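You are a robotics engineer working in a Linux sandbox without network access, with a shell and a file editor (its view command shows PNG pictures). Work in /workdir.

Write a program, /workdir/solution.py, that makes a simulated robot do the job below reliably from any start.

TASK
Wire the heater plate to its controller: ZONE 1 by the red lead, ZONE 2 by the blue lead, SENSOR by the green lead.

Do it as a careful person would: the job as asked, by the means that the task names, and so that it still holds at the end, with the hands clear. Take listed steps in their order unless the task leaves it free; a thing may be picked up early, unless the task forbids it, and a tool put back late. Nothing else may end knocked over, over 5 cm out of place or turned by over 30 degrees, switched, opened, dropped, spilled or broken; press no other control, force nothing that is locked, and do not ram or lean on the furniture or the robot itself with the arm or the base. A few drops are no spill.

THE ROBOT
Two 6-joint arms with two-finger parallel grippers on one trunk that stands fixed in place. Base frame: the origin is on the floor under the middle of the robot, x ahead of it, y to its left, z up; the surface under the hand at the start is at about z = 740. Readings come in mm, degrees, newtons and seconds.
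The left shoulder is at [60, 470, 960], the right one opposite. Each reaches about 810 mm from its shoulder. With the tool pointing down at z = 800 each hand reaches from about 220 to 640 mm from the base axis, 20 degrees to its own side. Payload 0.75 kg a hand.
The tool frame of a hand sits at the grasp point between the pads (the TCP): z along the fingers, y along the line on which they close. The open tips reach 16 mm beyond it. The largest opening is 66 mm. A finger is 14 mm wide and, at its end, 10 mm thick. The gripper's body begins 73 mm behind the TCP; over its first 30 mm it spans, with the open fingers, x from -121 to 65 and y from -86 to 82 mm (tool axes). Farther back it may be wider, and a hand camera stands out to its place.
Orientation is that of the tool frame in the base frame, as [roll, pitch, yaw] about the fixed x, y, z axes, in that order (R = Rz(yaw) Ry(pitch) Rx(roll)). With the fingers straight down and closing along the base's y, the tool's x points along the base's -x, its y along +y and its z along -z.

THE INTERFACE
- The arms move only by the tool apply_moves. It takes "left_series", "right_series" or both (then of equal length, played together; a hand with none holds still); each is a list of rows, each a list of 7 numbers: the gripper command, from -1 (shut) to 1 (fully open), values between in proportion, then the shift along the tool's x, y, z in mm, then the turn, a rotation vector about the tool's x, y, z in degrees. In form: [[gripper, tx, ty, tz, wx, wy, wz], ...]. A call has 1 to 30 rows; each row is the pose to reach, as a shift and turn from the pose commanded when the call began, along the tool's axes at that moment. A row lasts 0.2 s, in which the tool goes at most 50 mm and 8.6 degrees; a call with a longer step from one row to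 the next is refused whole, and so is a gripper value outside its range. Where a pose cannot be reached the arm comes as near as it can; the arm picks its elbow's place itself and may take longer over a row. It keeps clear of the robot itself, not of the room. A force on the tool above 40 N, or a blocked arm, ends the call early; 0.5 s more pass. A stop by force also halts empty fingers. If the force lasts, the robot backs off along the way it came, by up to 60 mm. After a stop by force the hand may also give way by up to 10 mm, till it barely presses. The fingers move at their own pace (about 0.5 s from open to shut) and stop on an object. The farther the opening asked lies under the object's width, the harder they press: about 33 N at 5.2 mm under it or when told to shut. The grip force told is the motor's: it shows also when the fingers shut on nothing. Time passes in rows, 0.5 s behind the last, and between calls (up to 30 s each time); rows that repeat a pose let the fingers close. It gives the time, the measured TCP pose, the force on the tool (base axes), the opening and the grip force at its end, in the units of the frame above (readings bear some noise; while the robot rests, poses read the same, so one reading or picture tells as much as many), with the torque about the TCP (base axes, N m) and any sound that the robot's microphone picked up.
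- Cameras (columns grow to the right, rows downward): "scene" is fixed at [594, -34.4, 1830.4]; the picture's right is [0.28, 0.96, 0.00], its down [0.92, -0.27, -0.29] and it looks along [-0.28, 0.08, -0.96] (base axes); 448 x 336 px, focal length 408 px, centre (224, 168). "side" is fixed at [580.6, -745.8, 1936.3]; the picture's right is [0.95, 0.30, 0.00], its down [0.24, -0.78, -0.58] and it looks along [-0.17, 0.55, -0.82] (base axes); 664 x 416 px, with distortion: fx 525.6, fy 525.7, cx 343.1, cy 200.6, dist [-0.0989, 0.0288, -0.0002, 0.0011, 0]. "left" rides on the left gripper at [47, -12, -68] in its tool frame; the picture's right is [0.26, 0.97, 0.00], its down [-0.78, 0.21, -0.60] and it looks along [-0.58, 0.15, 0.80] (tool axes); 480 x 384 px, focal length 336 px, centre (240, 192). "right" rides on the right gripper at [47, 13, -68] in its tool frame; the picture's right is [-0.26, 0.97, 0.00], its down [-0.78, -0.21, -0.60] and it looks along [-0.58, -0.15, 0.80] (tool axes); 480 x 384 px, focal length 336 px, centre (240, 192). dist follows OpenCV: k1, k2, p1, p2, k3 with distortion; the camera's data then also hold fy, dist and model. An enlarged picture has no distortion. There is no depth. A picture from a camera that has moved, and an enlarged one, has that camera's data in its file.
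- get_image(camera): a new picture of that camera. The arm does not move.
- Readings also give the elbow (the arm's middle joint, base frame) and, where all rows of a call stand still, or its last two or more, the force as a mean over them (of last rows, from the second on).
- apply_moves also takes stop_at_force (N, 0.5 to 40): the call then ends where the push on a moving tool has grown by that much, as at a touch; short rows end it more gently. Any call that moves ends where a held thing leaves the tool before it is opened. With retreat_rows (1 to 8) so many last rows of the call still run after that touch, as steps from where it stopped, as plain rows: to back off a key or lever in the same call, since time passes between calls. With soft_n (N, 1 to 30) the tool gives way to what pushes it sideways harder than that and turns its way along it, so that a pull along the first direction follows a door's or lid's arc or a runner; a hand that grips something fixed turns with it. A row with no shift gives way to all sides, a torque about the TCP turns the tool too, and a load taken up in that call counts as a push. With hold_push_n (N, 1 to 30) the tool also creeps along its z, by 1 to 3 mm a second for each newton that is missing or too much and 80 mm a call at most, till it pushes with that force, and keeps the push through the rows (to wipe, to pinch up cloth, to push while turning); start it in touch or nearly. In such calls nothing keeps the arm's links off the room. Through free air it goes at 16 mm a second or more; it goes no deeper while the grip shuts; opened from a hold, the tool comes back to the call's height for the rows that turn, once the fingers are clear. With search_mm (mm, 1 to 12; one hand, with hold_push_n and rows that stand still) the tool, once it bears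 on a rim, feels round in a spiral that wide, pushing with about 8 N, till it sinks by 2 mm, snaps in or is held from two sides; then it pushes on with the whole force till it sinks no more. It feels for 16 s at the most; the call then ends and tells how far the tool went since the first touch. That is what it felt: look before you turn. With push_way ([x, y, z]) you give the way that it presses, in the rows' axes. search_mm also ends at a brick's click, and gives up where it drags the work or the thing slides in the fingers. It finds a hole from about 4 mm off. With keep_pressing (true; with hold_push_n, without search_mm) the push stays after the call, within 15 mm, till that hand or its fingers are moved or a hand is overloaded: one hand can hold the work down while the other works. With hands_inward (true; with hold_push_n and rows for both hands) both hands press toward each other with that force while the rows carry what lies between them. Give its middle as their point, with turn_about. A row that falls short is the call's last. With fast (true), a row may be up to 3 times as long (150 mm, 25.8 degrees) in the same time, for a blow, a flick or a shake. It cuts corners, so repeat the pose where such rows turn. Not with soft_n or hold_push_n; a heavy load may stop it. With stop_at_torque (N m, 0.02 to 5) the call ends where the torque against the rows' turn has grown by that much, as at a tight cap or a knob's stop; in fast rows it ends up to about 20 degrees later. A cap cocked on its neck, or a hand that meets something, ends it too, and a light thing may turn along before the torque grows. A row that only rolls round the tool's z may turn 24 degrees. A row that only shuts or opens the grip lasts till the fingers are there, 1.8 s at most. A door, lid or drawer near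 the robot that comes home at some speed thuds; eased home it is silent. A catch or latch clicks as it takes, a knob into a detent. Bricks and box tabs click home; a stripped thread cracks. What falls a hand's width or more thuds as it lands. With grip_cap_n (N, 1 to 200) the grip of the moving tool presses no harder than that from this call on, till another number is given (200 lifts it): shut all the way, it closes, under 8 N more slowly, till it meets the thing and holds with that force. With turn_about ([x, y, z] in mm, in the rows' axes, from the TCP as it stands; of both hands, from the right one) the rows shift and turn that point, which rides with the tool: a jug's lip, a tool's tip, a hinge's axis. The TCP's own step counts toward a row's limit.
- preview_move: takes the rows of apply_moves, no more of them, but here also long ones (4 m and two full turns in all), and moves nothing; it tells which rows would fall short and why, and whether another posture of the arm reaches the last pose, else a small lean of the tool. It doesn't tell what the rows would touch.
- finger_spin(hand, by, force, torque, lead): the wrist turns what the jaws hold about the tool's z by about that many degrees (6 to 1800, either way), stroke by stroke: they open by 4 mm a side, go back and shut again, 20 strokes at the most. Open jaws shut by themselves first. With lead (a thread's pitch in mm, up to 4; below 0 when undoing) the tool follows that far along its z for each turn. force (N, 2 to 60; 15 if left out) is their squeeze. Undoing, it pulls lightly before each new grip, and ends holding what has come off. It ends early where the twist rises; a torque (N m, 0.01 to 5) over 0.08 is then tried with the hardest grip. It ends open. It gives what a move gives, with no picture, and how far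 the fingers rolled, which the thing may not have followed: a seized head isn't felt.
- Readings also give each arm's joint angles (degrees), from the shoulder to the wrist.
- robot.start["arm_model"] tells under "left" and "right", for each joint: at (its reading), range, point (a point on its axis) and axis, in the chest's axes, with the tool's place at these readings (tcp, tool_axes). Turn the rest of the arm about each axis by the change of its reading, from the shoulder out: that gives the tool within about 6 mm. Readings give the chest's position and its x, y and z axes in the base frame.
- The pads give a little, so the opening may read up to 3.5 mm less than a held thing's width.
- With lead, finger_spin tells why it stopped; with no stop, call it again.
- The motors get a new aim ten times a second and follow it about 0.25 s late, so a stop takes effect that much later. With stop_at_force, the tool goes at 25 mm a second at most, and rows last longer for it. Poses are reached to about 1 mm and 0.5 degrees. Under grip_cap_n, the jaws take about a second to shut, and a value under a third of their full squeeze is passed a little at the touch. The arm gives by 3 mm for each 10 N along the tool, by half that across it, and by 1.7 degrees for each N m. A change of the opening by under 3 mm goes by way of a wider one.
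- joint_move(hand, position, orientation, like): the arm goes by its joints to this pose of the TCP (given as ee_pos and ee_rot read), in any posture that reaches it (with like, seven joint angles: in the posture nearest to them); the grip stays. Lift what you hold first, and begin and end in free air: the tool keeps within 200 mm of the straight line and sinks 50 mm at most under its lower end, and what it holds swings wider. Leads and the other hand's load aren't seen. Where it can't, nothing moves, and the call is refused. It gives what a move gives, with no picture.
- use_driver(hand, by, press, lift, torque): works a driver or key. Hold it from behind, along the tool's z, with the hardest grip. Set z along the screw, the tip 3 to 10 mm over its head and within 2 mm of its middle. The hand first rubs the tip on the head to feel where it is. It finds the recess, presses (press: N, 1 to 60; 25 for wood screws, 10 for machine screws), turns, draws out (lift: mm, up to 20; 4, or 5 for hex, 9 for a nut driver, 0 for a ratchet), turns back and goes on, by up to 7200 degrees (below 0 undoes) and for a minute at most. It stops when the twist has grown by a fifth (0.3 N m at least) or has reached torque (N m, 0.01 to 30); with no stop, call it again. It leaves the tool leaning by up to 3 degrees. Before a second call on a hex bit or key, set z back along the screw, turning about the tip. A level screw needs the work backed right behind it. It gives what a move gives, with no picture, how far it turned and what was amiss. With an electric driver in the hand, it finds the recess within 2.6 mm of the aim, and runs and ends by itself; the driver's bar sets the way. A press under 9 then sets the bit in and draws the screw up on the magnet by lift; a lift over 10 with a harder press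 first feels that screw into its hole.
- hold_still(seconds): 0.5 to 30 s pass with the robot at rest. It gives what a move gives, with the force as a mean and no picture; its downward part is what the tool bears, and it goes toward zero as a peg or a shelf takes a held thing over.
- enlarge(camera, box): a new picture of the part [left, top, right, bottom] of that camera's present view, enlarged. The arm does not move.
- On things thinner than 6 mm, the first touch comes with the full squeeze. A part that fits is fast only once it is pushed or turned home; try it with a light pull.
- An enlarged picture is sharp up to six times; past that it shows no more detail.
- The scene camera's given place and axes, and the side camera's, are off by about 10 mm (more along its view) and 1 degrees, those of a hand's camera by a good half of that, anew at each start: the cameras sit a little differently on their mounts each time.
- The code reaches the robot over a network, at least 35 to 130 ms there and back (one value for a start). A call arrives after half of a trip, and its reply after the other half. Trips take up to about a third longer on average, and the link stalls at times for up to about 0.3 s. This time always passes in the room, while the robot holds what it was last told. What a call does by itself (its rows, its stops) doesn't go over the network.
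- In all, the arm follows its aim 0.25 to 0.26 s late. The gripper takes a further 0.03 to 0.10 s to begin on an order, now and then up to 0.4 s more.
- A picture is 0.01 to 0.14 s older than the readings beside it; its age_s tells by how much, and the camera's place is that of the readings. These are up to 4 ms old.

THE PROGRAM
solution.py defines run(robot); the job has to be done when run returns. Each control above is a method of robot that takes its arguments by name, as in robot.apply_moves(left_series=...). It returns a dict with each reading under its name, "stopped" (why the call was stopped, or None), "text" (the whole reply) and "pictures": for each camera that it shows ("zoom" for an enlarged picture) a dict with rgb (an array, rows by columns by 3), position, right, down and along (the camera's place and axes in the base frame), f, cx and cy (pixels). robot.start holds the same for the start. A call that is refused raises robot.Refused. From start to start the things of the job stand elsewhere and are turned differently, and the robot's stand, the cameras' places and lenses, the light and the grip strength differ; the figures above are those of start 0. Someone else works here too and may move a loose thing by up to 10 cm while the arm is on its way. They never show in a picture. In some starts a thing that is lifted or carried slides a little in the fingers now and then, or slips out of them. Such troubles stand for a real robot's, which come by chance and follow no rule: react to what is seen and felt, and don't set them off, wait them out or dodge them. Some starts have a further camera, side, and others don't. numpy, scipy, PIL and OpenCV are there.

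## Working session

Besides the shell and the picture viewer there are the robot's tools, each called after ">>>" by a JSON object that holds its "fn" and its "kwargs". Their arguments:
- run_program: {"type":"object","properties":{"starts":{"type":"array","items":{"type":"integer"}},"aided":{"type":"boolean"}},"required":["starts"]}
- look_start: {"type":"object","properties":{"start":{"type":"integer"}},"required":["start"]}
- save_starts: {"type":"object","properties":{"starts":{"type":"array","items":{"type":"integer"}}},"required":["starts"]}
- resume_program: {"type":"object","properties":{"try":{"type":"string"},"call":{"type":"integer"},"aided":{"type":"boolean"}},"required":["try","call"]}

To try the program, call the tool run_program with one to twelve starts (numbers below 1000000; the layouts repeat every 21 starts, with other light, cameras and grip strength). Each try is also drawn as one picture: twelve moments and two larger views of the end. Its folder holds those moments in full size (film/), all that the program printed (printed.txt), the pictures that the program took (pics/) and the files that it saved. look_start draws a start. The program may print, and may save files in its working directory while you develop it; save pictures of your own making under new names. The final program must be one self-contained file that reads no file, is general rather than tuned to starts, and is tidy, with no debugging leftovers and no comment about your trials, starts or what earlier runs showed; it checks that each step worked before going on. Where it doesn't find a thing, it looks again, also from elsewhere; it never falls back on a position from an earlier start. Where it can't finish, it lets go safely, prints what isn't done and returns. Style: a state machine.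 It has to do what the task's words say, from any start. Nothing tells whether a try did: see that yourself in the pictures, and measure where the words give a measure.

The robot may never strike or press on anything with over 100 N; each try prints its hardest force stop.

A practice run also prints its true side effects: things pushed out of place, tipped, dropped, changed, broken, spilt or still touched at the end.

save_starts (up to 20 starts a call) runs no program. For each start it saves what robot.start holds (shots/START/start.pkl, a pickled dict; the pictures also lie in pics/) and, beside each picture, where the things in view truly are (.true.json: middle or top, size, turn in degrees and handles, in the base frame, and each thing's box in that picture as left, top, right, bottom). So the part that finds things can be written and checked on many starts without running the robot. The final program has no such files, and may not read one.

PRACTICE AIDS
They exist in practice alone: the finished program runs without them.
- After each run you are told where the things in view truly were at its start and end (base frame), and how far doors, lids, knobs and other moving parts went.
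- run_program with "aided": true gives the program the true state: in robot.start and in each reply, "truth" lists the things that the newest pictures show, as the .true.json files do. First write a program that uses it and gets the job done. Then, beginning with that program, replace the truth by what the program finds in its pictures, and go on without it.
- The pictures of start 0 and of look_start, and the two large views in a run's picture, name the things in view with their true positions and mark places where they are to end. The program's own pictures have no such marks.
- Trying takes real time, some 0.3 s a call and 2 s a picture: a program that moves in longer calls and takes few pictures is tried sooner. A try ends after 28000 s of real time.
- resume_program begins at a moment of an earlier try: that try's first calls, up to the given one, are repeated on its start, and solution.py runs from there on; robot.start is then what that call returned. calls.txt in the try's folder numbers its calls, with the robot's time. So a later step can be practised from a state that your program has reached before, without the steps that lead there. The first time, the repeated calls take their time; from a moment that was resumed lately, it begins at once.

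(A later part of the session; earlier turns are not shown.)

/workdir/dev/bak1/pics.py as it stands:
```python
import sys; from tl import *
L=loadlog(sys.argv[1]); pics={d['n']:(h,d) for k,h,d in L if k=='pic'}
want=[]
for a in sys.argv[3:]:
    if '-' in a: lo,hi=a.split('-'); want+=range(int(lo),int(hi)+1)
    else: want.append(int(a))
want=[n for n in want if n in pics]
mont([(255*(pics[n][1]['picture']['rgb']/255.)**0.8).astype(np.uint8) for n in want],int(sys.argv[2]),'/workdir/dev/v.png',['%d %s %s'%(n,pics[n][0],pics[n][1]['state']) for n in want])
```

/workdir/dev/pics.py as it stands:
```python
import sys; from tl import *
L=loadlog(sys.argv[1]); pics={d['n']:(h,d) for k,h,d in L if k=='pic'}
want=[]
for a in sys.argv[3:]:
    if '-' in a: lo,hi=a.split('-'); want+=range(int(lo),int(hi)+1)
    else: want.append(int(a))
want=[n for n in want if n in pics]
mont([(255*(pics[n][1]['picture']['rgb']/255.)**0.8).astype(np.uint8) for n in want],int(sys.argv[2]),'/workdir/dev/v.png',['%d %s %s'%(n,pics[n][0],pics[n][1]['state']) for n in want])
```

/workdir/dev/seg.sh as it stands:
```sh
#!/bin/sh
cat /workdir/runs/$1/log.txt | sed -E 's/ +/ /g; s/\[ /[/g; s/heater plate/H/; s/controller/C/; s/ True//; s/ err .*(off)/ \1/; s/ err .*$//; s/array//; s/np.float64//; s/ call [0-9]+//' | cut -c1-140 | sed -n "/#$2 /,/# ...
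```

```bash
cd /workdir/dev; python3 an.py 019; ./seg.sh 019_start22 5 55 | grep -v -E "^ off|face" | cut -c1-130
```

```text
019_start11 
  [red C #8] h(L 34 0 0 0) push snap 
  [red H #20] h(R 28 0 0 0) held?grip@25 RECOVER@25 SLIP:recover RECOVER@25 h(R 28 0 0 0) push snap 
  [blue H #44] h(R 40 0 0 0) push push F40:push snap 
  [blue C #56] h(L 28 0 0 0) push snap 
  [green C #71] h(L 28 0 0 0) push snap 
  [green H #82] h(R 28 0 0 0) push snap
019_start19 
  [blue C ASIDE #7] h(L 22 0 0 0) SET_DOWN@12 h(L 22 0 0 0) SET_DOWN@22 
  [red C #27] h(L 22 0 0 0) push snap 
  [red H #38] h(R 28 0 0 0) push snap 
  [blue H #53] h(R 28 0 0 0) SLIP:carry RECOVER@58 h(R 28 0 0 0) push snap 
  [blue C #76] h(L 22 0 0 0) push snap 
  [green C #92] h(L 4 0 12 0) SET_DOWN@97 h(L 22 0 0 0) push snap 
  [green H #108] h(R 4 0 -12 0) SET_DOWN@113 h(R 22 0 0 0) push snap
019_start21 
  [green C ASIDE #6] h(L 28 0 -12 0) SET_DOWN@11 
  [red C #16] h(L 22 0 -12 180) SET_DOWN@21 h(L 22 0 0 0) push snap 
  [green H ASIDE #34] h(L 22 0 0 0) SET_DOWN@39 
  [red H #44] h(R 28 0 0 0) push snap 
  [blue C #58] h(L 28 0 0 0) push snap 
  [blue H #71] h(R 22 0 0 0) push snap 
  [green H #86] h(R 22 0 0 0) push snap 
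  [green C #98] h(L 22 0 0 0) wedge@99 push snap
019_start22 
  [red C #6] h(L 22 0 -12 0) h(L 10 0 -12 180) plug?hover@8 h(L 16 0 -12 0) h(L 10 0 -12 180) h(L 4 0 -12 0) h(L 16 0 -12 180) 
  [red H #14] h(R 34 0 0 0) push snap SEARCH@26 
  [red C #29] SEARCH@28 SEARCH@30 SEARCH@32 SEARCH@34 SEARCH@36 SEARCH@38 SEARCH@40 SEARCH@42 SEARCH@44 SEARCH@46 
  [blue C #49] h(L 28 0 0 0) push snap 
  [blue H #61] h(R 22 0 0 0) push snap 
  [green C #76] h(L 22 0 0 0) push snap 
  [green H #86] h(R 4 0 -12 0) SET_DOWN@91 h(R 22 0 0 0) push snap socket?inspect@109 socket?inspect@110 socket?inspect@111
019_start23 
  [red H #8] h(R 16 0 0 0) push snap 
  [red C #18] SEARCH@17 h(L 34 0 0 0) push snap 
  [blue H #33] h(R 22 0 0 0) push snap 
  [blue C #43] h(L 22 0 0 0) push snap 
  [green C #57] h(L 22 0 12 0) push snap 
  [green H #67] h(R 16 0 0 0) F40:grip W33.4 push snap
019_start24 
  [blue C ASIDE #6] h(L 34 0 0 0) SET_DOWN@11 
  [red H #16] h(R 34 16 0 0) push snap 
  [red C #27] h(L 34 0 0 0) h(L 34 0 0 0) push snap 
  [blue H #44] h(R 34 0 0 0) h(R 28 0 0 0) push snap 
  [blue C #55] h(L 22 0 0 0) push snap 
  [green H #74] h(R 28 0 0 0) push snap 
  [green C #86] h(L 4 0 12 0) SET_DOWN@91 h(L 22 0 0 0) push snap
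019_start25 
  [blue H ASIDE #6] h(R 28 16 0 0) SET_DOWN@11 
  [red C #16] h(L 40 -16 0 0) push snap 
  [red H #26] h(R 28 0 0 0) push snap 
  [blue C #41] h(L 22 0 -12 0) push snap 
  [blue H #53] h(R 28 16 0 0) push snap 
  [green C #69] h(L 22 0 0 0) push snap 
  [green H #80] h(R 22 0 0 0) push snap
019_start26 
  [red C #6] h(L 22 0 12 0) push snap 
  [red H #16] h(R 28 0 0 0) push push snap 
  [blue H #33] h(R 22 0 0 0) SET_DOWN@38 h(L 40 -16 0 0) push snap 
  [blue C #50] h(L 34 0 12 0) F40:descend RECOVER@52 SEARCH@52 h(L 45 0 12 0) h(L 22 0 -12 0) push snap 
  [green H #70] h(R 22 -16 0 0) push snap 
  [green C #81] SEARCH@82 SEARCH@84 SEARCH@86 SEARCH@88 SEARCH@90 SEARCH@92 SEARCH@94 SEARCH@96 SEARCH@98 SEARCH@100 SEARCH@102 socket?inspect@105 socket?inspect@106 socket?inspect@107
019_start27 
  [blue C ASIDE #6] h(L 28 -16 0 0) SET_DOWN@11 
  [red C #16] h(L 22 0 0 0) push snap 
  [red H #26] h(R 22 0 12 0) push snap 
  [blue H #42] h(R 34 0 0 0) push snap 
  [blue C #55] h(L 22 0 0 0) held?grip@60 RECOVER@60 SLIP:recover RECOVER@60 h(L 22 0 0 0) push snap 
  [green C #79] h(L 22 0 0 0) push snap 
  [green H #90] h(R 22 -16 0 0) push snap
019_start36 
  [blue C ASIDE #6] h(L 22 0 0 0) SET_DOWN@11 
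  [red C #16] h(L 22 16 0 180) held?grip@21 RECOVER@21 SLIP:recover RECOVER@21 h(L 28 0 0 180) SET_DOWN@31 h(L 28 0 0 0) push push snap 
  [red H #47] h(R 34 16 0 0) push snap 
  [blue H #61] h(R 34 0 0 0) h(R 28 0 0 0) push push snap 
  [blue C #80] h(L 16 0 0 0) push snap 
  [green C #94] h(L 22 0 0 0) held?grip@99 RECOVER@99 SLIP:recover RECOVER@99 h(L 28 0 0 0) push snap 
  [green H #116] h(R 22 0 0 0) h(R 16 0 0 0) push snap
019_start38 
  [blue C ASIDE #6] h(L 22 0 0 0) SET_DOWN@11 
  [red C #16] h(L 22 0 0 0) push snap 
  [red H #26] h(R 28 16 0 0) push snap 
  [green C ASIDE #41] h(L 34 0 0 0) SET_DOWN@46 
  [blue H #51] h(R 10 0 12 0) SET_DOWN@56 h(R 22 0 0 0) push snap 
  [blue C #68] h(L 22 0 0 0) push snap 
  [green C #82] h(L 16 0 0 0) push snap 
  [green H #92] h(R 16 0 0 0) push snap
019_start9 
  [red H #6] h(R 16 0 12 180) SET_DOWN@13 h(R 22 0 0 0) plug?descend@19 push snap 
  [red C #27] h(L 40 0 0 0) push snap 
  [blue H #41] h(R 22 0 0 0) push snap 
  [blue C #51] h(L 28 0 0 0) push snap 
  [green C #67] h(L 16 0 12 0) push push snap 
  [green H #81] h(R 16 -16 0 0) F40:grip W33.3 push snap
 #5 loose {'r': [(589, 308, 42)], 'b': [(402, 317, 43)], 'g': [(267, 239, 51), (267, 239, 51)]}
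 mount [47.9 -17. -70.3] [0.1 -0.1 0. ] 1.0
 #6 loose {'r': [(588, 347, 38)]}
HOVER 47s left [22 0 -12 0] None
 #7 plug [606.7 299.2 753.6] y34.9 t1.8 miss [-63. 57.3 86.7] T[591. 303. 749.] y41 t0
HOVER 57s left [10 0 -12 180] (([440., 210.]), 28)
 #8 plug False [606.7 299.2 753.6] y34.9 t1.8 miss [42.1 21.5 87.3] T[591. 303. 749.] y41 t0
 #9 loose {'r': [(592, 344, 39)]}
HOVER 74s left [16 0 -12 0] None
 #10 plug [602.8 300. 751.5] y35.6 t1.9 miss [-48.1 56.3 88.8] T[591. 303. 749.] y41 t0
HOVER 84s left [10 0 -12 180] (([440., 210.]), 28)
 #11 plug [576.5 320.9 741.1] y35.2 t0.6 miss [49.1 -13.2 101.2] T[591. 303. 749.] y41 t0
HOVER 95s left [4 0 -12 0] (([440., 210.]), 28)
 #12 plug [597.7 299.2 748.7] y36.2 t1.1 miss [-34. 51. 89.9] T[591. 303. 749.] y41 t0
HOVER 104s left [16 0 -12 180] (([440., 210.]), 28)
 #13 plug [576.5 320. 740.6] y34.7 t0.6 miss [54.5 -10.3 92.8] T[591. 303. 749.] y41 t0
 #14 loose {'r': [(516, -242, -57)]}
HOVER 132s right [34 0 0 0] None
 #15 plug [498. -238.8 744.3] y-59.0 t-1.5 miss [-81.4 12. 77.4] T[506. -236. 749.] y-59 t0
 #16 plug [499.6 -236.1 748.4] y-59.3 t-1.1 miss [-11.7 -1.7 29.7] T[506. -236. 749.] y-59 t0
 #17 plug [499.9 -236.5 749.3] y-59.4 t-1.3 miss [-0.5 -0.4 11.4] T[506. -236. 749.] y-59 t0
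 #18 plug [500.3 -236.5 749.7] y-59.5 t-1.5 miss [0.3 -0. 0.2] T[506. -236. 749.] y-59 t0
 width 17.6
 #19 held 17.6 [-0.1 -0.2 -0.1] [-0. 0.1 -0.1] q0.69 T[506. -236. 794.] y-60 t0
CARRY 144s
 #20 held 17.6 [0.2 -0.4 -0.3] [-0. 0.2 -0.4] q0.66 T[515. -243. 854.] y-13 t0
ALIGN 147s 0 D424 [35.5 24. 102.5 -39.6 35.8 77.9]
 #21 held 17.6 [0.3 -0.3 0.3] [0. -0.8 -0.3] q0.77 T[534. -250. 782.] y-12 t0
 #22 held 17.6 [0.2 -0.2 0.4] [0. -0.9 -0.1] q0.76 T[546. -254. 784.] y-13 t-1
 #23 held 17.6 [0.1 -0.2 0.4] [0. -0.8 -0.1] q0.77 T[548. -253. 785.] y-13 t-1
 #24 held 17.6 [0.1 -0.3 0.4] [0. -0.8 -0.2] q0.76 T[548. -254. 784.] y-13 t-1
 #25 held 17.6 [0.2 -0.2 0.4] [0. -0.8 -0. ] q0.75 T[547. -254. 785.] y-13 t-1
PUSH 159s
 heard snap 
 #26 socket red [-1.8 0.2 0.9] q0.67 T[563. -257. 785.] y-13 t0
SEARCH 169s red C 
 #27 loose {'b': [(403, 314, 43)]}
 #28 loose {'r': [(587, 249, 48)], 'b': [(418, 312, 44)], 'g': [(289, 240, 51)]}
SEARCH 182s red C 
 #29 loose {'b': [(403, 316, 43)], 'g': [(268, 239, 51)]}
 #30 loose {'r': [(588, 249, 48)], 'b': [(418, 312, 43)], 'g': [(289, 240, 51)]}
SEARCH 187s red C 
 #31 loose {'b': [(401, 315, 43)]}
 #32 loose {'r': [(588, 249, 48)], 'b': [(418, 312, 43)], 'g': [(289, 240, 51)]}
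SEARCH 193s red C 
 #33 loose {'b': [(403, 316, 43)], 'g': [(268, 239, 51), (268, 239, 51)]}
 #34 loose {'r': [(587, 250, 48)], 'b': [(418, 313, 43)], 'g': [(288, 241, 51)]}
SEARCH 199s red C 
 #35 loose {'b': [(403, 315, 43)], 'g': [(268, 237, 51)]}
 #36 loose {'r': [(588, 249, 48)], 'b': [(418, 312, 43)], 'g': [(289, 240, 51)]}
SEARCH 205s red C 
 #37 loose {'b': [(402, 315, 43)], 'g': [(267, 238, 51), (267, 238, 51)]}
 #38 loose {'r': [(587, 250, 48)], 'b': [(418, 313, 44)], 'g': [(288, 241, 51)]}
SEARCH 211s red C 
 #39 loose {'b': [(402, 315, 43)], 'g': [(267, 238, 51)]}
 #40 loose {'r': [(588, 249, 48)], 'b': [(419, 312, 43)], 'g': [(289, 240, 51)]}
SEARCH 216s red C 
 #41 loose {'b': [(402, 315, 43)]}
 #42 loose {'r': [(587, 249, 48)], 'b': [(418, 312, 43)], 'g': [(288, 240, 51)]}
SEARCH 222s red C 
 #43 loose {'b': [(402, 315, 43)], 'g': [(268, 238, 51), (268, 238, 51)]}
 #44 loose {'r': [(588, 249, 48)], 'b': [(418, 312, 43)], 'g': [(289, 241, 51)]}
SEARCH 228s red C 
 #45 loose {'b': [(402, 315, 43)]}
 #46 loose {'r': [(588, 249, 48)], 'b': [(418, 312, 43)], 'g': [(289, 240, 51)]}
SEARCH 234s red C 
 #47 loose {'b': [(403, 316, 43)], 'g': [(269, 238, 51), (269, 238, 51)]}
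 #48 loose {'r': [(588, 250, 48)], 'b': [(418, 313, 43)], 'g': [(289, 240, 51)]}
 #49 loose {'b': [(435, 325, 40)]}
HOVER 245s left [28 0 0 0] None
 #50 plug [426.6 312.4 757.9] y36.7 t1.7 miss [-69.4 -3.4 73.6] T[399. 310. 749.] y43 t0
 #51 plug [417.6 316.2 757. ] y36.8 t0.5 miss [-5.3 -9.2 35.7] T[399. 310. 749.] y43 t0
 #52 plug [413.7 314.8 757.2] y35.6 t3.3 miss [4.8 1. 12.9] T[399. 310. 749.] y43 t0
 #53 plug [414.7 314.1 757.6] y35.6 t2.9 miss [0.3 -1.1 -0.4] T[399. 310. 749.] y43 t0
 width 17.6
 #54 held 17.6 [0.4 0.7 0.5] [-0. 1.1 -0.4] q0.50 T[400. 308. 797.] y43 t0
CARRY 258s
 #55 held 17.6 [-0.6 0.7 1.3] [0. 0.1 0.3] q0.57 T[495. 154. 858.] y-3 t-1
```

```bash
cd /workdir/dev; ./seg.sh 019_start26 31 84 | grep -v -E "^ off|face|held|^ALIGN|^PUSH" | cut -c1-130; python3 pics.py 019_start26 4 50-52 54 55 67 68 70 80-83 
```

```text
 #31 loose {'b': [(603, 304, -163), (473, 271, 41)]}
 #32 loose {'g': [(328, 389, 70)]}
 #33 loose {'b': [(403, -285, -57)]}
HOVER 151s right [22 0 0 0] (([380., -150.]), -55)
 #34 plug [394.8 -278.5 744.8] y-57.4 t1.2 miss [-65.6 5.2 92.6] T[398. -275. 749.] y-57 t0
 #35 plug [394.4 -275.9 749.3] y-57.9 t-0.4 miss [-8.6 -0.7 31.2] T[398. -275. 749.] y-57 t0
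 #36 plug [394.4 -276. 749.6] y-57.9 t-0.6 miss [-0.2 -0.5 12.3] T[398. -275. 749.] y-57 t0
 #37 plug [394.5 -276.6 750.1] y-57.8 t-0.3 miss [0.8 0.2 -0.5] T[398. -275. 749.] y-57 t0
 width 17.6
SET_DOWN 165s
 #39 loose {'b': [(385, -153, -35)], 'g': [(273, -177, -75)]}
HOVER 180s left [40 -16 0 0] None
 #40 plug [386.5 -135.8 750.7] y-32.9 t0.6 miss [-85.5 14. 59.3] T[375. -144. 749.] y-35 t0
 #41 plug [380. -135.5 751.7] y-32.7 t2.0 miss [-6.1 7.9 34. ] T[375. -144. 749.] y-35 t0
 #42 plug [379.5 -134.9 751.5] y-32.9 t1.6 miss [1. -0.4 13.8] T[375. -144. 749.] y-35 t0
 #43 plug [380.4 -135.3 752.3] y-32.8 t1.7 miss [-0.1 -2.4 -0.6] T[375. -144. 749.] y-35 t0
 width 17.4
CARRY 193s
 heard snap 
 #49 socket blue [-2. -0. 1.5] q0.74 T[606. 43. 785.] y-30 t0
 #50 loose {'b': [(501, 342, 16)], 'g': [(318, 396, 69)]}
HOVER 217s left [34 0 12 0] None
 #51 plug [494.8 364.6 741.3] y20.1 t-1.2 miss [-94.2 -34.5 74.4] T[499. 349. 749.] y19 t0
 #52 plug [494.9 360.1 743.9] y19.6 t-0.2 miss [-23.7 -10.7 30.3] T[499. 349. 749.] y19 t0
 heard None stopped in row 3 (left hand): the force on the tool passed its limit at 40 N (the readings
RECOVER 227s blue C 
SEARCH 231s blue C 
 #53 loose {'b': [(501, 324, 15)], 'g': [(316, 379, 69)]}
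 #54 loose {'b': [(503, 345, 16)]}
HOVER 240s left [45 0 12 0] None
 #55 plug [496.4 369.5 744.3] y21.0 t-1.7 miss [-106.4 -25.6 55.9] T[499. 349. 749.] y19 t0
HOVER 246s left [22 0 -12 0] None
 #56 plug [497.6 355. 745.3] y18.8 t-0.6 miss [-56.4 27.6 79.6] T[499. 349. 749.] y19 t0
 #57 plug [498.4 356.8 746.1] y19.3 t1.0 miss [-11.3 3.5 33.2] T[499. 349. 749.] y19 t0
 #58 plug [498.3 357.2 746.4] y19.4 t1.1 miss [0.2 -1.4 13.5] T[499. 349. 749.] y19 t0
 #59 plug [498.6 358.2 746.3] y19.5 t0.9 miss [0.4 0.4 2.5] T[499. 349. 749.] y19 t0
 width 17.8
CARRY 257s
 heard snap 
 #65 socket blue [-0.9 0.1 1.1] q0.86 T[543. 259. 785.] y19 t0
SURVEY 278s
 #66 loose {}
 #67 loose {'g': [(326, 373, 73)]}
 #68 loose {'g': [(274, -167, -78)]}
 #69 loose {}
 #70 loose {'g': [(271, -175, -79)]}
HOVER 303s right [22 -16 0 0] None
 #71 plug [267.1 -166.3 744.9] y-79.0 t0.6 miss [-63.8 20.5 90. ] T[272. -168. 749.] y-80 t0
 #72 plug [268.7 -163.4 748.7] y-79.8 t-0.4 miss [-8. 1.1 31.8] T[272. -168. 749.] y-80 t0
 #73 plug [269.9 -163.3 748.9] y-79.6 t-0.0 miss [0. 0.2 14.8] T[272. -168. 749.] y-80 t0
 #74 plug [269.5 -163.9 748.8] y-79.4 t-0.1 miss [0.5 -0.6 -1.2] T[272. -168. 749.] y-80 t0
 width 16.3
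CARRY 314s
 heard snap 
 #80 socket green [-1.3 0.2 0.9] q0.74 T[576. -10. 785.] y-33 t-1
 #81 loose {}
 #82 loose {'g': [(205, 306, 97)]}
SEARCH 348s green C 
 #83 loose {}
 #84 loose {'g': [(223, 298, 94)]}
```

View /workdir/dev/v.png

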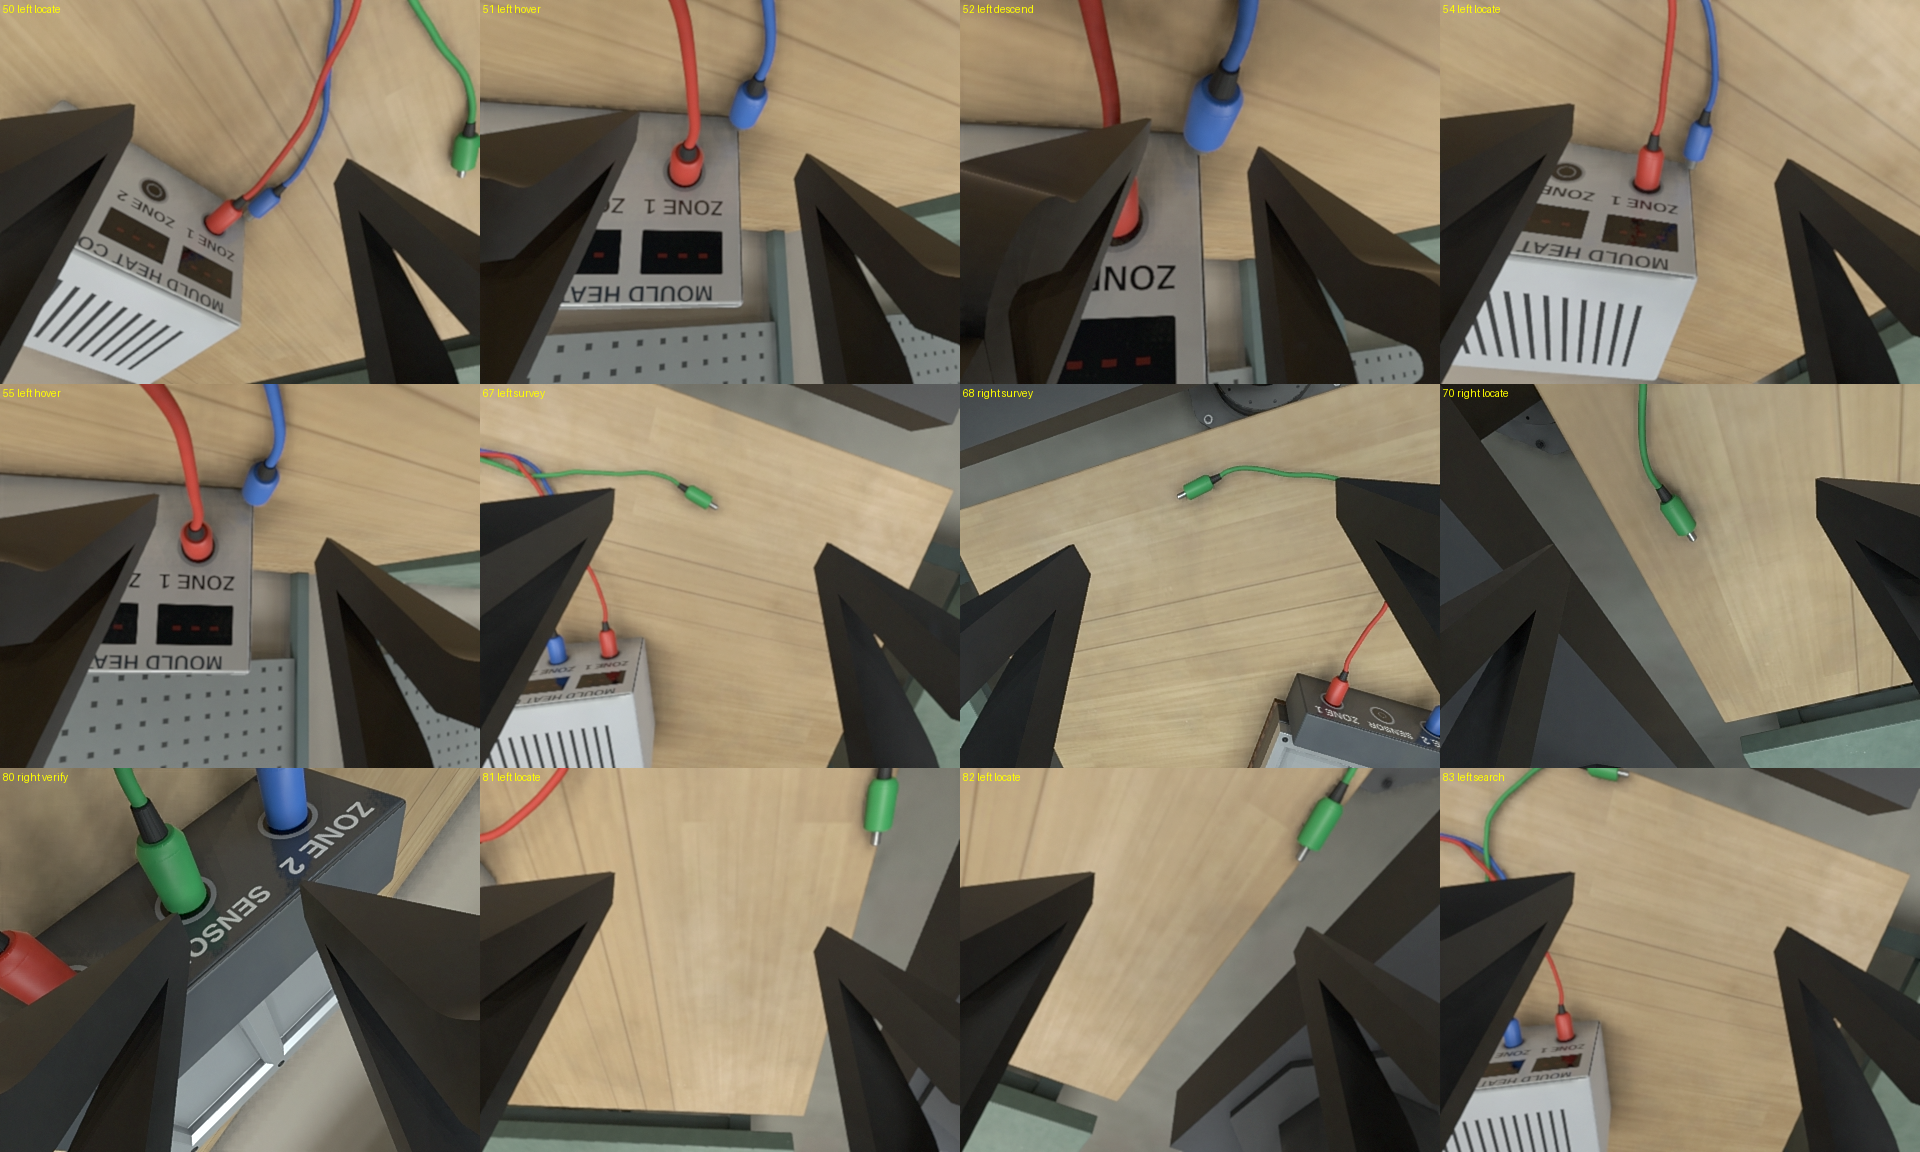

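```bash
cd /workdir/dev; wc -l geo.py hand.py plug.py face.py kin.py arm.py world.py plan.py main.py dbg.py; cat main.py
```

```text
  203 geo.py
   52 hand.py
  149 plug.py
  173 face.py
   53 kin.py
  158 arm.py
  156 world.py
  183 plan.py
  477 main.py
   89 dbg.py
 1693 total


# Places from which a hand looks at its side of the table: x, y, z and tilt.
LOOKOUTS = ((320, 360, 1090, -20), (280, 120, 1090, -20), (400, 250, 1050, -10), (330, 500, 1050, -20),
            (260, 220, 1050, -30), (480, 380, 1030, -10), (330, 80, 1020, -10))
HELD_WIDTH = (15.0, 20.0)
HOME_GAP = 3.0
MOST_ATTEMPTS = 12
MOST_MOVES_ASIDE = 3
MOST_STOPS = 50


class Job:
    """One end of one lead on its way to its socket, or only out of the way."""

    def __init__(self, colour, device, plug=None, in_socket=False, aside=False):
        self.colour, self.device, self.plug, self.in_socket, self.aside = colour, device, plug, in_socket, aside
        self.arm = self.grasp = self.spot = self.held = self.seen_by = self.crossing = None
        self.roll = self.plans = self.pushes = self.bumps = 0
        self.failed = []

    @property
    def socket(self):
        return self.device.socket(self.colour)

    def tool_at(self, depth, above=0):
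        """The tool's pose with the pin that deep in the socket."""
        return self.socket @ rolled(self.roll) @ Pose(p=(depth - PIN_LENGTH, 0, above)) @ self.held.inv()

    def offset(self):
        """Where the held plug's pin tip is, seen from the socket."""
        return (self.socket.inv() @ self.arm.tool @ self.held)((PIN_LENGTH, 0, 0))

    @property
    def slip(self):
        """The plug's pose in the fingers, seen from the planned one."""
        return self.grasp.hold @ self.held

    def well_held(self):
        return -6 < self.slip.p[0] < 7 and self.slip.p[2] > -5 and angle_between(self.slip, Pose()) < 12


class Wiring:
    """The state machine: each state is a method that returns the next one."""

    def __init__(self, robot):
        self.link = Link(robot)
        self.arms = [Arm(self.link, "left"), Arm(self.link, "right")]
        self.devices = [Device("controller", FaceModel(False, -42, 84), (150, 200, 130)),
                        Device("heater plate", FaceModel(True, -44.2, 36), (220, 230, 84))]
        self.belief = Belief(self.arms, self.devices)
        self.leads = Leads(self.devices)
        self.attempts = collections.Counter()
        self.moves_aside = collections.Counter()
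        self.job = self.working = None

    def run(self):
        state, stops = self.calibrate, 0
        while state:
            try:
                state = state()
            except (Stopped, self.link.robot.Refused):
                stops += 1
                state = self.recover if stops < MOST_STOPS else None
        for device, colour in itertools.product(self.devices, LEADS):
            if colour not in device.seated:
                print(f"Not done: the {colour} lead isn't in {LEADS[colour]} of the {device.name}.")

    # Moving and looking

    def travel(self, arm, goal, **options):
        if self.working not in (None, arm):
            self.park(self.working)
        self.working = arm
        arm.move(*route(arm, self.devices, goal), **options)

    def park(self, arm):
        arm.move(*route(arm, self.devices, Pose(POINTING_DOWN, (300, 380 * arm.side, 1000))), pace=45)
        self.working = None

    def let_go(self, arm):
        arm.set_opening(PICK_OPENING - 4)
        above = arm.tool.moved(20 * UP)
        arm.move(above, above.moved(30 * UP) @ Pose(p=(10, 0, -20)), pace=15)

    def look_from(self, arm, tool):
        self.travel(arm, tool, pace=45)
        arm.set_opening(FULL_OPENING)
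        return arm.look()

    def look_down(self, arm, x, y, z, tilt):
        return self.look_from(arm, Pose(leaning(tilt), (x, y * arm.side, z)))

    def face_viewpoint(self, arm, device, swing, aim):
        return device.pose and viewpoint(arm, self.devices, device.pose(aim), device.pose.yaw + swing, 35, 18, 230)

    def arms_for(self, device):
        return sorted(self.arms, key=lambda arm: arm.side * (50 - device.pose.p[1]))

    def lying_plugs(self, view, colour, way=(0, 0, 0)):
        def lies_free(plug):
            place = view.on_level(view.project(plug(MIDDLE)), LYING_Z)
            ray = unit(place - view.pose.p)
            seated = [np.linalg.norm(np.cross(ray, socket(MIDDLE) - place)) < 70 for socket in self.leads.seated(colour)]
            return (not any(seated) and -20 - 0.12 * view.depth(place) < plug.p[2] - LYING_Z < 45
                    and 150 < place[0] < 800 and min(d.gap([place]) for d in self.devices) > -15)

        return [unrolled(plug, UP) for plug in find_plugs(view, colour, way) if lies_free(plug)]

    def note_plugs(self, view):
        """Remembers the plugs that lie in the view, and returns them by colour."""
        seen = collections.defaultdict(list)
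        for colour in LEADS:
            for plug in self.lying_plugs(view, colour):
                seen[colour].append(level(view.on_level(view.project(plug.p), LYING_Z), plug.yaw))
                self.leads.remember(colour, seen[colour][-1])
        return seen

    def see_plug(self, view, within):
        """Measures the job's plug anew; False if it isn't within that distance of where it was."""
        job, plugs = self.job, []
        if job.in_socket or within < 30:
            plug = track_plug(view, job.colour, job.plug, variances(5, 5, 5, 3, 3, 5))
            plugs = [unrolled(plug, UP)] if plug else []
        if not plugs and not job.in_socket:
            plugs = self.lying_plugs(view, job.colour, job.plug.R[:, 0])
        near = [plug for plug in plugs if distance(plug, job.plug) < within]
        if near:
            job.plug = min(near, key=lambda plug: distance(plug, job.plug))
        return bool(near)

    def see_held(self, view):
        """Measures how the plug sits in the fingers; False if it isn't there."""
        job, tool = self.job, self.job.arm.tool
        if not HELD_WIDTH[0] < job.arm.opening < HELD_WIDTH[1]:
            return False
        bare = copy.copy(view)
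        bare.hidden = np.zeros_like(view.hidden)
        plug = track_plug(bare, job.colour, tool @ job.held, variances(4, 4, 4, 4, 4, 4))
        if plug:
            held = tool.inv() @ plug
            job.held = unrolled(held, np.cross(held.R[:, 0], (0, 1, 0)) * np.sign(held.R[1, 1]))
        return bool(plug)

    def see_face(self, arm, device, view):
        if self.belief.observe(arm, device, view):
            return True
        seen = find_face(view, device.model)
        if seen is None or read_labels(view, device.model, seen, list(LEADS.values())) is None:
            return False
        self.belief.place(device, seen)
        return self.belief.observe(arm, device, view, seen)

    def see_socket(self, view, device, colour):
        """Notes whether the plug is home; returns its pose if it only hangs in the socket."""
        socket = device.socket(colour)
        plug = track_plug(view, colour, socket, variances(5, 2, 2, 3, 3, 3))
        device.seated.discard(colour)
        if plug is None or np.linalg.norm(socket.inv()(plug.p)[1:]) > 8:
            return None
        if socket.inv()(plug.p)[0] < -HOME_GAP:
            return unrolled(plug, UP)
        device.seated.add(colour)
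        return None

    def read_face(self, arm, device):
        for swing, lookout in zip(itertools.cycle((0, 20, -20)), LOOKOUTS):
            tool = self.face_viewpoint(arm, device, swing, (0, 0, 12))
            view = self.look_from(arm, tool) if tool else self.look_down(arm, *lookout[:2], 1020, 10)
            seen = find_face(view, device.model)
            if seen is None:
                device.pose = None
                continue
            self.belief.place(device, seen)
            places = read_labels(view, device.model, seen, list(LEADS.values()))
            if tool and places is not None and self.belief.observe(arm, device, view, seen):
                device.sockets = dict(zip(LEADS, places))
                return True
        return False

    def begin(self, colour, device, plug, in_socket=False):
        self.attempts[colour, device] += 1
        self.job = Job(colour, device, plug, in_socket)
        return self.plan

    def begin_aside(self, colour, plug):
        self.moves_aside[colour] += 1
        ends = [d for d in self.devices if colour not in d.seated]
        self.job = Job(colour, min(ends, key=lambda d: distance(d.pose, plug.moved((0, 4 * plug.yaw, 0)))), plug, aside=True)
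        return self.plan

    # States

    def calibrate(self):
        """Finds each camera's place on its hand, and roughly the face that lies before it."""
        for arm, device in zip(self.arms, self.devices):
            arm.calibrate()
            seen = find_face(arm.view_of(arm.open_pictures[0]), device.model)
            if seen:
                self.belief.place(device, seen)
        for arm in self.arms:
            self.park(arm)
        return self.read_faces

    def read_faces(self):
        """Reads the labels of each face from near by."""
        for arms, device in zip((self.arms, self.arms[::-1]), self.devices):
            if not device.sockets and not any(self.read_face(arm, device) for arm in arms):
                print(f"The {device.name} wasn't found.")
                return self.finish
        return self.survey

    def survey(self):
        """Looks over the table for the loose plugs."""
        self.job = None
        for lookouts in (LOOKOUTS[1::-1], LOOKOUTS[2:4]):
            for arm in sorted(self.arms, key=lambda arm: arm is not self.working):
                for lookout in lookouts:
                    view = self.look_down(arm, *lookout)
                    arm.open_pictures.append(view.picture)
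                    self.note_plugs(view)
                if not self.attempts:
                    arm.calibrate()
            if self.leads.all_known():
                break
        return self.choose

    def choose(self):
        """Takes the leads in their order; of each, first the end that leaves the other one slack."""
        self.job = None
        for colour in LEADS:
            ends = [d for d in self.devices if colour not in d.seated and self.attempts[colour, d] < MOST_ATTEMPTS]
            if not ends:
                continue
            for other, plug in self.leads.under_bow(colour):
                if self.moves_aside[other] < MOST_MOVES_ASIDE:
                    return self.begin_aside(other, plug)
            plugs = sorted(self.leads.loose[colour], key=lambda plug: -plug.p[1])
            if not plugs:
                self.job = Job(colour, ends[0])
                return self.search
            if len(ends) == 2 and len(plugs) > 1:
                left, right = sorted(ends, key=lambda d: -d.pose.p[1])
                ways = ((left, plugs[0], plugs[-1]), (right, plugs[-1], plugs[0]))
                device, plug, _ = min(ways, key=lambda way: distance(way[0].socket(colour), way[2]))
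            else:
                device, plug = min(itertools.product(ends, plugs), key=lambda way: distance(way[0].socket(colour), way[1]))
            return self.begin(colour, device, plug)
        return self.inspect

    def search(self):
        job = self.job
        for arm in self.arms_for(job.device):
            for lookout in LOOKOUTS:
                if self.note_plugs(self.look_down(arm, *lookout))[job.colour]:
                    return self.choose
        self.attempts[job.colour, job.device] += MOST_ATTEMPTS // 2
        return self.inspect

    def plan(self):
        """Picks arm and grasp, and a spot on the table if the plug doesn't go straight to its socket."""
        job = self.job
        job.plans += 1
        options = plug_in_options(self.arms, self.devices, job.socket)
        spots = functools.cache(lambda: self.leads.spots(job.colour, job.plug))
        for room in np.add(PICK_ROOMS, 15 * job.bumps):
            choice = (not job.aside and plan_direct(options, self.devices, job.plug, job.failed, room)
                      or plan_relay(self.arms, options, self.devices, job.plug, job.failed, room, spots))
            if choice:
                break
        if not choice or job.plans > 8:
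            self.leads.forget(job.colour, job.plug)
            return self.choose
        job.arm, job.grasp, job.spot = (*choice, None)[:3]
        return self.hover if job.in_socket or job.seen_by is job.arm else self.locate

    def locate(self):
        """Looks at the plug from above, and if need be from either side of that."""
        job = self.job
        heading = (job.grasp.at(job.plug) @ Pose(POINTING_DOWN)).yaw
        for beside, swing in ((0, 0), (70, 30), (-70, -30)):
            tool = viewpoint(job.arm, self.devices, job.plug(MIDDLE + (0, beside, 0)), heading + swing, 0, 25, 280)
            seen = self.note_plugs(self.look_from(job.arm, tool))[job.colour] if tool else []
            seen = [plug for plug in seen if distance(plug, job.plug) < 220]
            if seen:
                job.plug, job.seen_by = min(seen, key=lambda plug: distance(plug, job.plug)), job.arm
                return self.plan
        self.leads.forget(job.colour, job.plug)
        return self.choose

    def hover(self):
        """Looks at the plug along the fingers. Another lead that lies on it is first moved aside."""
        job, arm, planned = self.job, self.job.arm, self.job.plug
        arm.set_opening(HOVER_OPENING)
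        self.travel(arm, job.grasp.at(planned) @ HOVER)
        view = arm.look()
        if angle_between(arm.tool, job.grasp.at(planned)) > 20 or not self.see_plug(view, 150):
            job.failed += [(arm, job.grasp)] * (job.plans > 3)
            job.seen_by = None
            return self.plan
        if distance(planned, job.plug) > 30 or angle_between(planned, job.plug) > 15:
            return self.plan
        job.crossing = crossing_lead(view, job.plug, job.colour)
        if job.crossing and not (job.aside or job.in_socket):
            other = job.crossing[0]
            plugs = sorted(self.leads.loose[other], key=lambda plug: distance(plug, job.plug))
            if plugs and distance(plugs[0], job.plug) < 300 and self.moves_aside[other] < MOST_MOVES_ASIDE:
                return self.begin_aside(other, plugs[0])
        return self.descend

    def descend(self):
        """Goes down by steps. Past a crossing lead the fingers go shut, so that it can't get between them."""
        job, arm = self.job, self.job.arm
        stages = [(0, -25, 12, PICK_OPENING), (0, 0, 13, PICK_OPENING)]
        if job.crossing:
            beside = -10 * job.crossing[1]
            stages[:1] = [(beside, -25, 14, 0), (beside, 0, 23, 0), (0, 0, 23, 0)]
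        for beside, back, rise, opening in stages:
            arm.set_opening(opening)
            tool = job.grasp.at(job.plug) @ Pose(p=(0, 0, back))
            arm.move(tool.moved(beside * job.plug.R[:, 1] + rise * UP), pace=15)
            if not self.see_plug(arm.look(), 25) and opening:
                job.seen_by = None
                self.let_go(arm)
                return self.plan
        for rise, high in ((8, 3), (12, 3), (12, 5)):
            goal = job.grasp.at(job.plug)
            arm.move(goal.moved(rise * UP), goal, pace=4)
            self.see_plug(arm.look(), 10)
            miss = job.plug.R.T @ (arm.tool.p - job.grasp.at(job.plug).p)
            if np.all(np.abs(miss) < (3.5, 4.5, high)):
                return self.grip
        job.failed.append((arm, job.grasp))
        self.let_go(arm)
        return self.plan

    def grip(self):
        """Shuts the fingers, a little higher if their tips catch on the table, and lifts the plug."""
        job, arm = self.job, self.job.arm
        self.leads.remember(job.colour, job.plug)
        try:
            arm.set_opening(0)
        except Stopped:
            arm.set_opening(PICK_OPENING)
            arm.move(arm.tool.moved(8 * UP), job.grasp.at(job.plug).moved(2.5 * UP), pace=4)
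            arm.set_opening(0)
        job.held = job.grasp.settled(arm.tool.inv() @ job.plug)
        if not HELD_WIDTH[0] < arm.opening < HELD_WIDTH[1]:
            return self.recover
        arm.move(arm.tool.moved(-35 * job.socket.R[:, 0] if job.in_socket else 45 * UP), pace=12)
        job.in_socket = False
        if not self.see_held(arm.look()):
            return self.recover
        self.leads.forget(job.colour, job.plug)
        return self.carry if job.well_held() and not job.spot else self.set_down

    def set_down(self):
        """Lays the plug on the table, to take it anew."""
        job, arm = self.job, self.job.arm
        spot = job.spot or spot_for(arm, self.devices, job.held, self.leads.spots(job.colour, arm.tool @ job.held))
        goal = spot @ job.held.inv()
        goal = goal.moved(max(TABLE_Z - goal(np.array(FINGER_TIP))[:, 2].min(), 0) * UP)
        self.travel(arm, goal.moved(40 * UP), pace=20)
        arm.move(goal.moved(2 * UP), pace=6)
        self.let_go(arm)
        self.leads.remember(job.colour, spot)
        if job.aside:
            return self.survey
        return self.begin(job.colour, job.device, spot) if self.attempts[job.colour, job.device] < MOST_ATTEMPTS else self.choose

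    def carry(self):
        job, arm = self.job, self.job.arm
        job.roll = best_roll(arm, self.devices, job.held.inv(), job.socket)[1]
        self.travel(arm, job.tool_at(-36, np.interp(job.grasp.tilt, (25, 45), (85, 55))), pace=20)
        view = arm.look()
        if not self.see_held(view):
            return self.recover
        self.see_face(arm, job.device, view)
        return self.align

    def align(self):
        job, arm = self.job, self.job.arm
        for depth in (-20, -5, -5, -5, -5)[min(job.pushes, 1):]:
            if not job.well_held():
                return self.set_down
            arm.move(job.tool_at(depth), pace=15, way=job.socket.R[:, 0])
            view = arm.look()
            if not self.see_held(view):
                return self.recover
            seen = self.belief.observe(arm, job.device, view)
            if depth > -10 and seen and np.linalg.norm(job.offset()[1:]) < 1.0:
                break
        return self.push

    def push(self):
        """Steers the pin along the socket's axis, with more and more force once it is in, till it snaps home."""
        job, arm = self.job, self.job.arm
        job.pushes += 1
        self.link.heard = ""
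        wanted, steer = 3, np.zeros(2)
        with contextlib.suppress(Stopped):
            for step in itertools.count():
                depth = min(wanted, max(job.offset()[0], 0) + 3.5)
                goal = job.tool_at(depth).moved(job.socket.R[:, 1:] @ steer)
                arm.press(goal, 1.3 * (wanted - depth) * job.socket.R[:, 0])
                on_rim = job.offset()[0] < 2
                if "snap" in self.link.heard or wanted > 30 or (on_rim and step > 4):
                    break
                steer = np.clip(steer - 0.7 * job.offset()[1:], -6, 6)
                wanted = 6 if on_rim else wanted + 3
        arm.relax()
        depth = job.offset()[0]
        if "snap" in self.link.heard or (job.pushes > 2 and depth > PIN_LENGTH - 1 and job.slip.p[0] > -3.5):
            return self.release
        arm.move(arm.tool.moved(-(depth + 14) * job.socket.R[:, 0]), pace=5)
        if not self.see_held(arm.look()):
            return self.recover
        fingers_in_the_way = depth > 7 and job.slip.p[0] < -3.5
        return self.set_down if fingers_in_the_way or job.pushes >= 4 else self.align

    def release(self):
        self.let_go(self.job.arm)
        return self.verify

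    def verify(self):
        job = self.job
        job.pushes = 0
        view = job.arm.look()
        self.belief.observe(job.arm, job.device, view)
        hanging = self.see_socket(view, job.device, job.colour)
        if hanging and self.attempts[job.colour, job.device] < MOST_ATTEMPTS:
            return self.begin(job.colour, job.device, hanging, in_socket=True)
        wired = len(self.leads.seated(job.colour)) == len(self.devices)
        return self.survey if wired and any(self.leads.loose.values()) else self.choose

    def recover(self):
        """Lets go after a stop or a lost plug, and takes the work up from what is seen then."""
        job = self.job
        if self.working:
            self.working.relax()
            self.let_go(self.working)
        if not all(device.sockets for device in self.devices):
            return self.read_faces
        if job and (job.pushes or job.in_socket):
            return self.verify
        if job and job.grasp and not job.held:
            job.failed.append((job.arm, job.grasp))
            job.bumps, job.seen_by = job.bumps + 1, None
            return self.plan
        return self.survey

    def inspect(self):
        """Looks at all sockets once more, and takes up again what isn't home."""
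        for device in sorted(self.devices, key=lambda d: self.arms_for(d)[0] is not self.working):
            arm = self.arms_for(device)[0]
            hanging = {}
            for swing in (0, 20, -20):
                tool = self.face_viewpoint(arm, device, swing, (-12, 0, 0))
                view = tool and self.look_from(arm, tool)
                if view and self.see_face(arm, device, view):
                    hanging = {c: self.see_socket(view, device, c) for c in LEADS if not hanging or c not in device.seated}
                    if len(device.seated) == len(LEADS):
                        break
            for colour, plug in hanging.items():
                if plug and self.attempts[colour, device] < MOST_ATTEMPTS:
                    return self.begin(colour, device, plug, in_socket=True)
        undone = [end for end in itertools.product(LEADS, self.devices) if end[0] not in end[1].seated]
        return self.choose if any(self.attempts[end] < MOST_ATTEMPTS for end in undone) else self.finish

    def finish(self):
        if self.working:
            self.park(self.working)
        return None


def run(robot):
    Wiring(robot).run()
```

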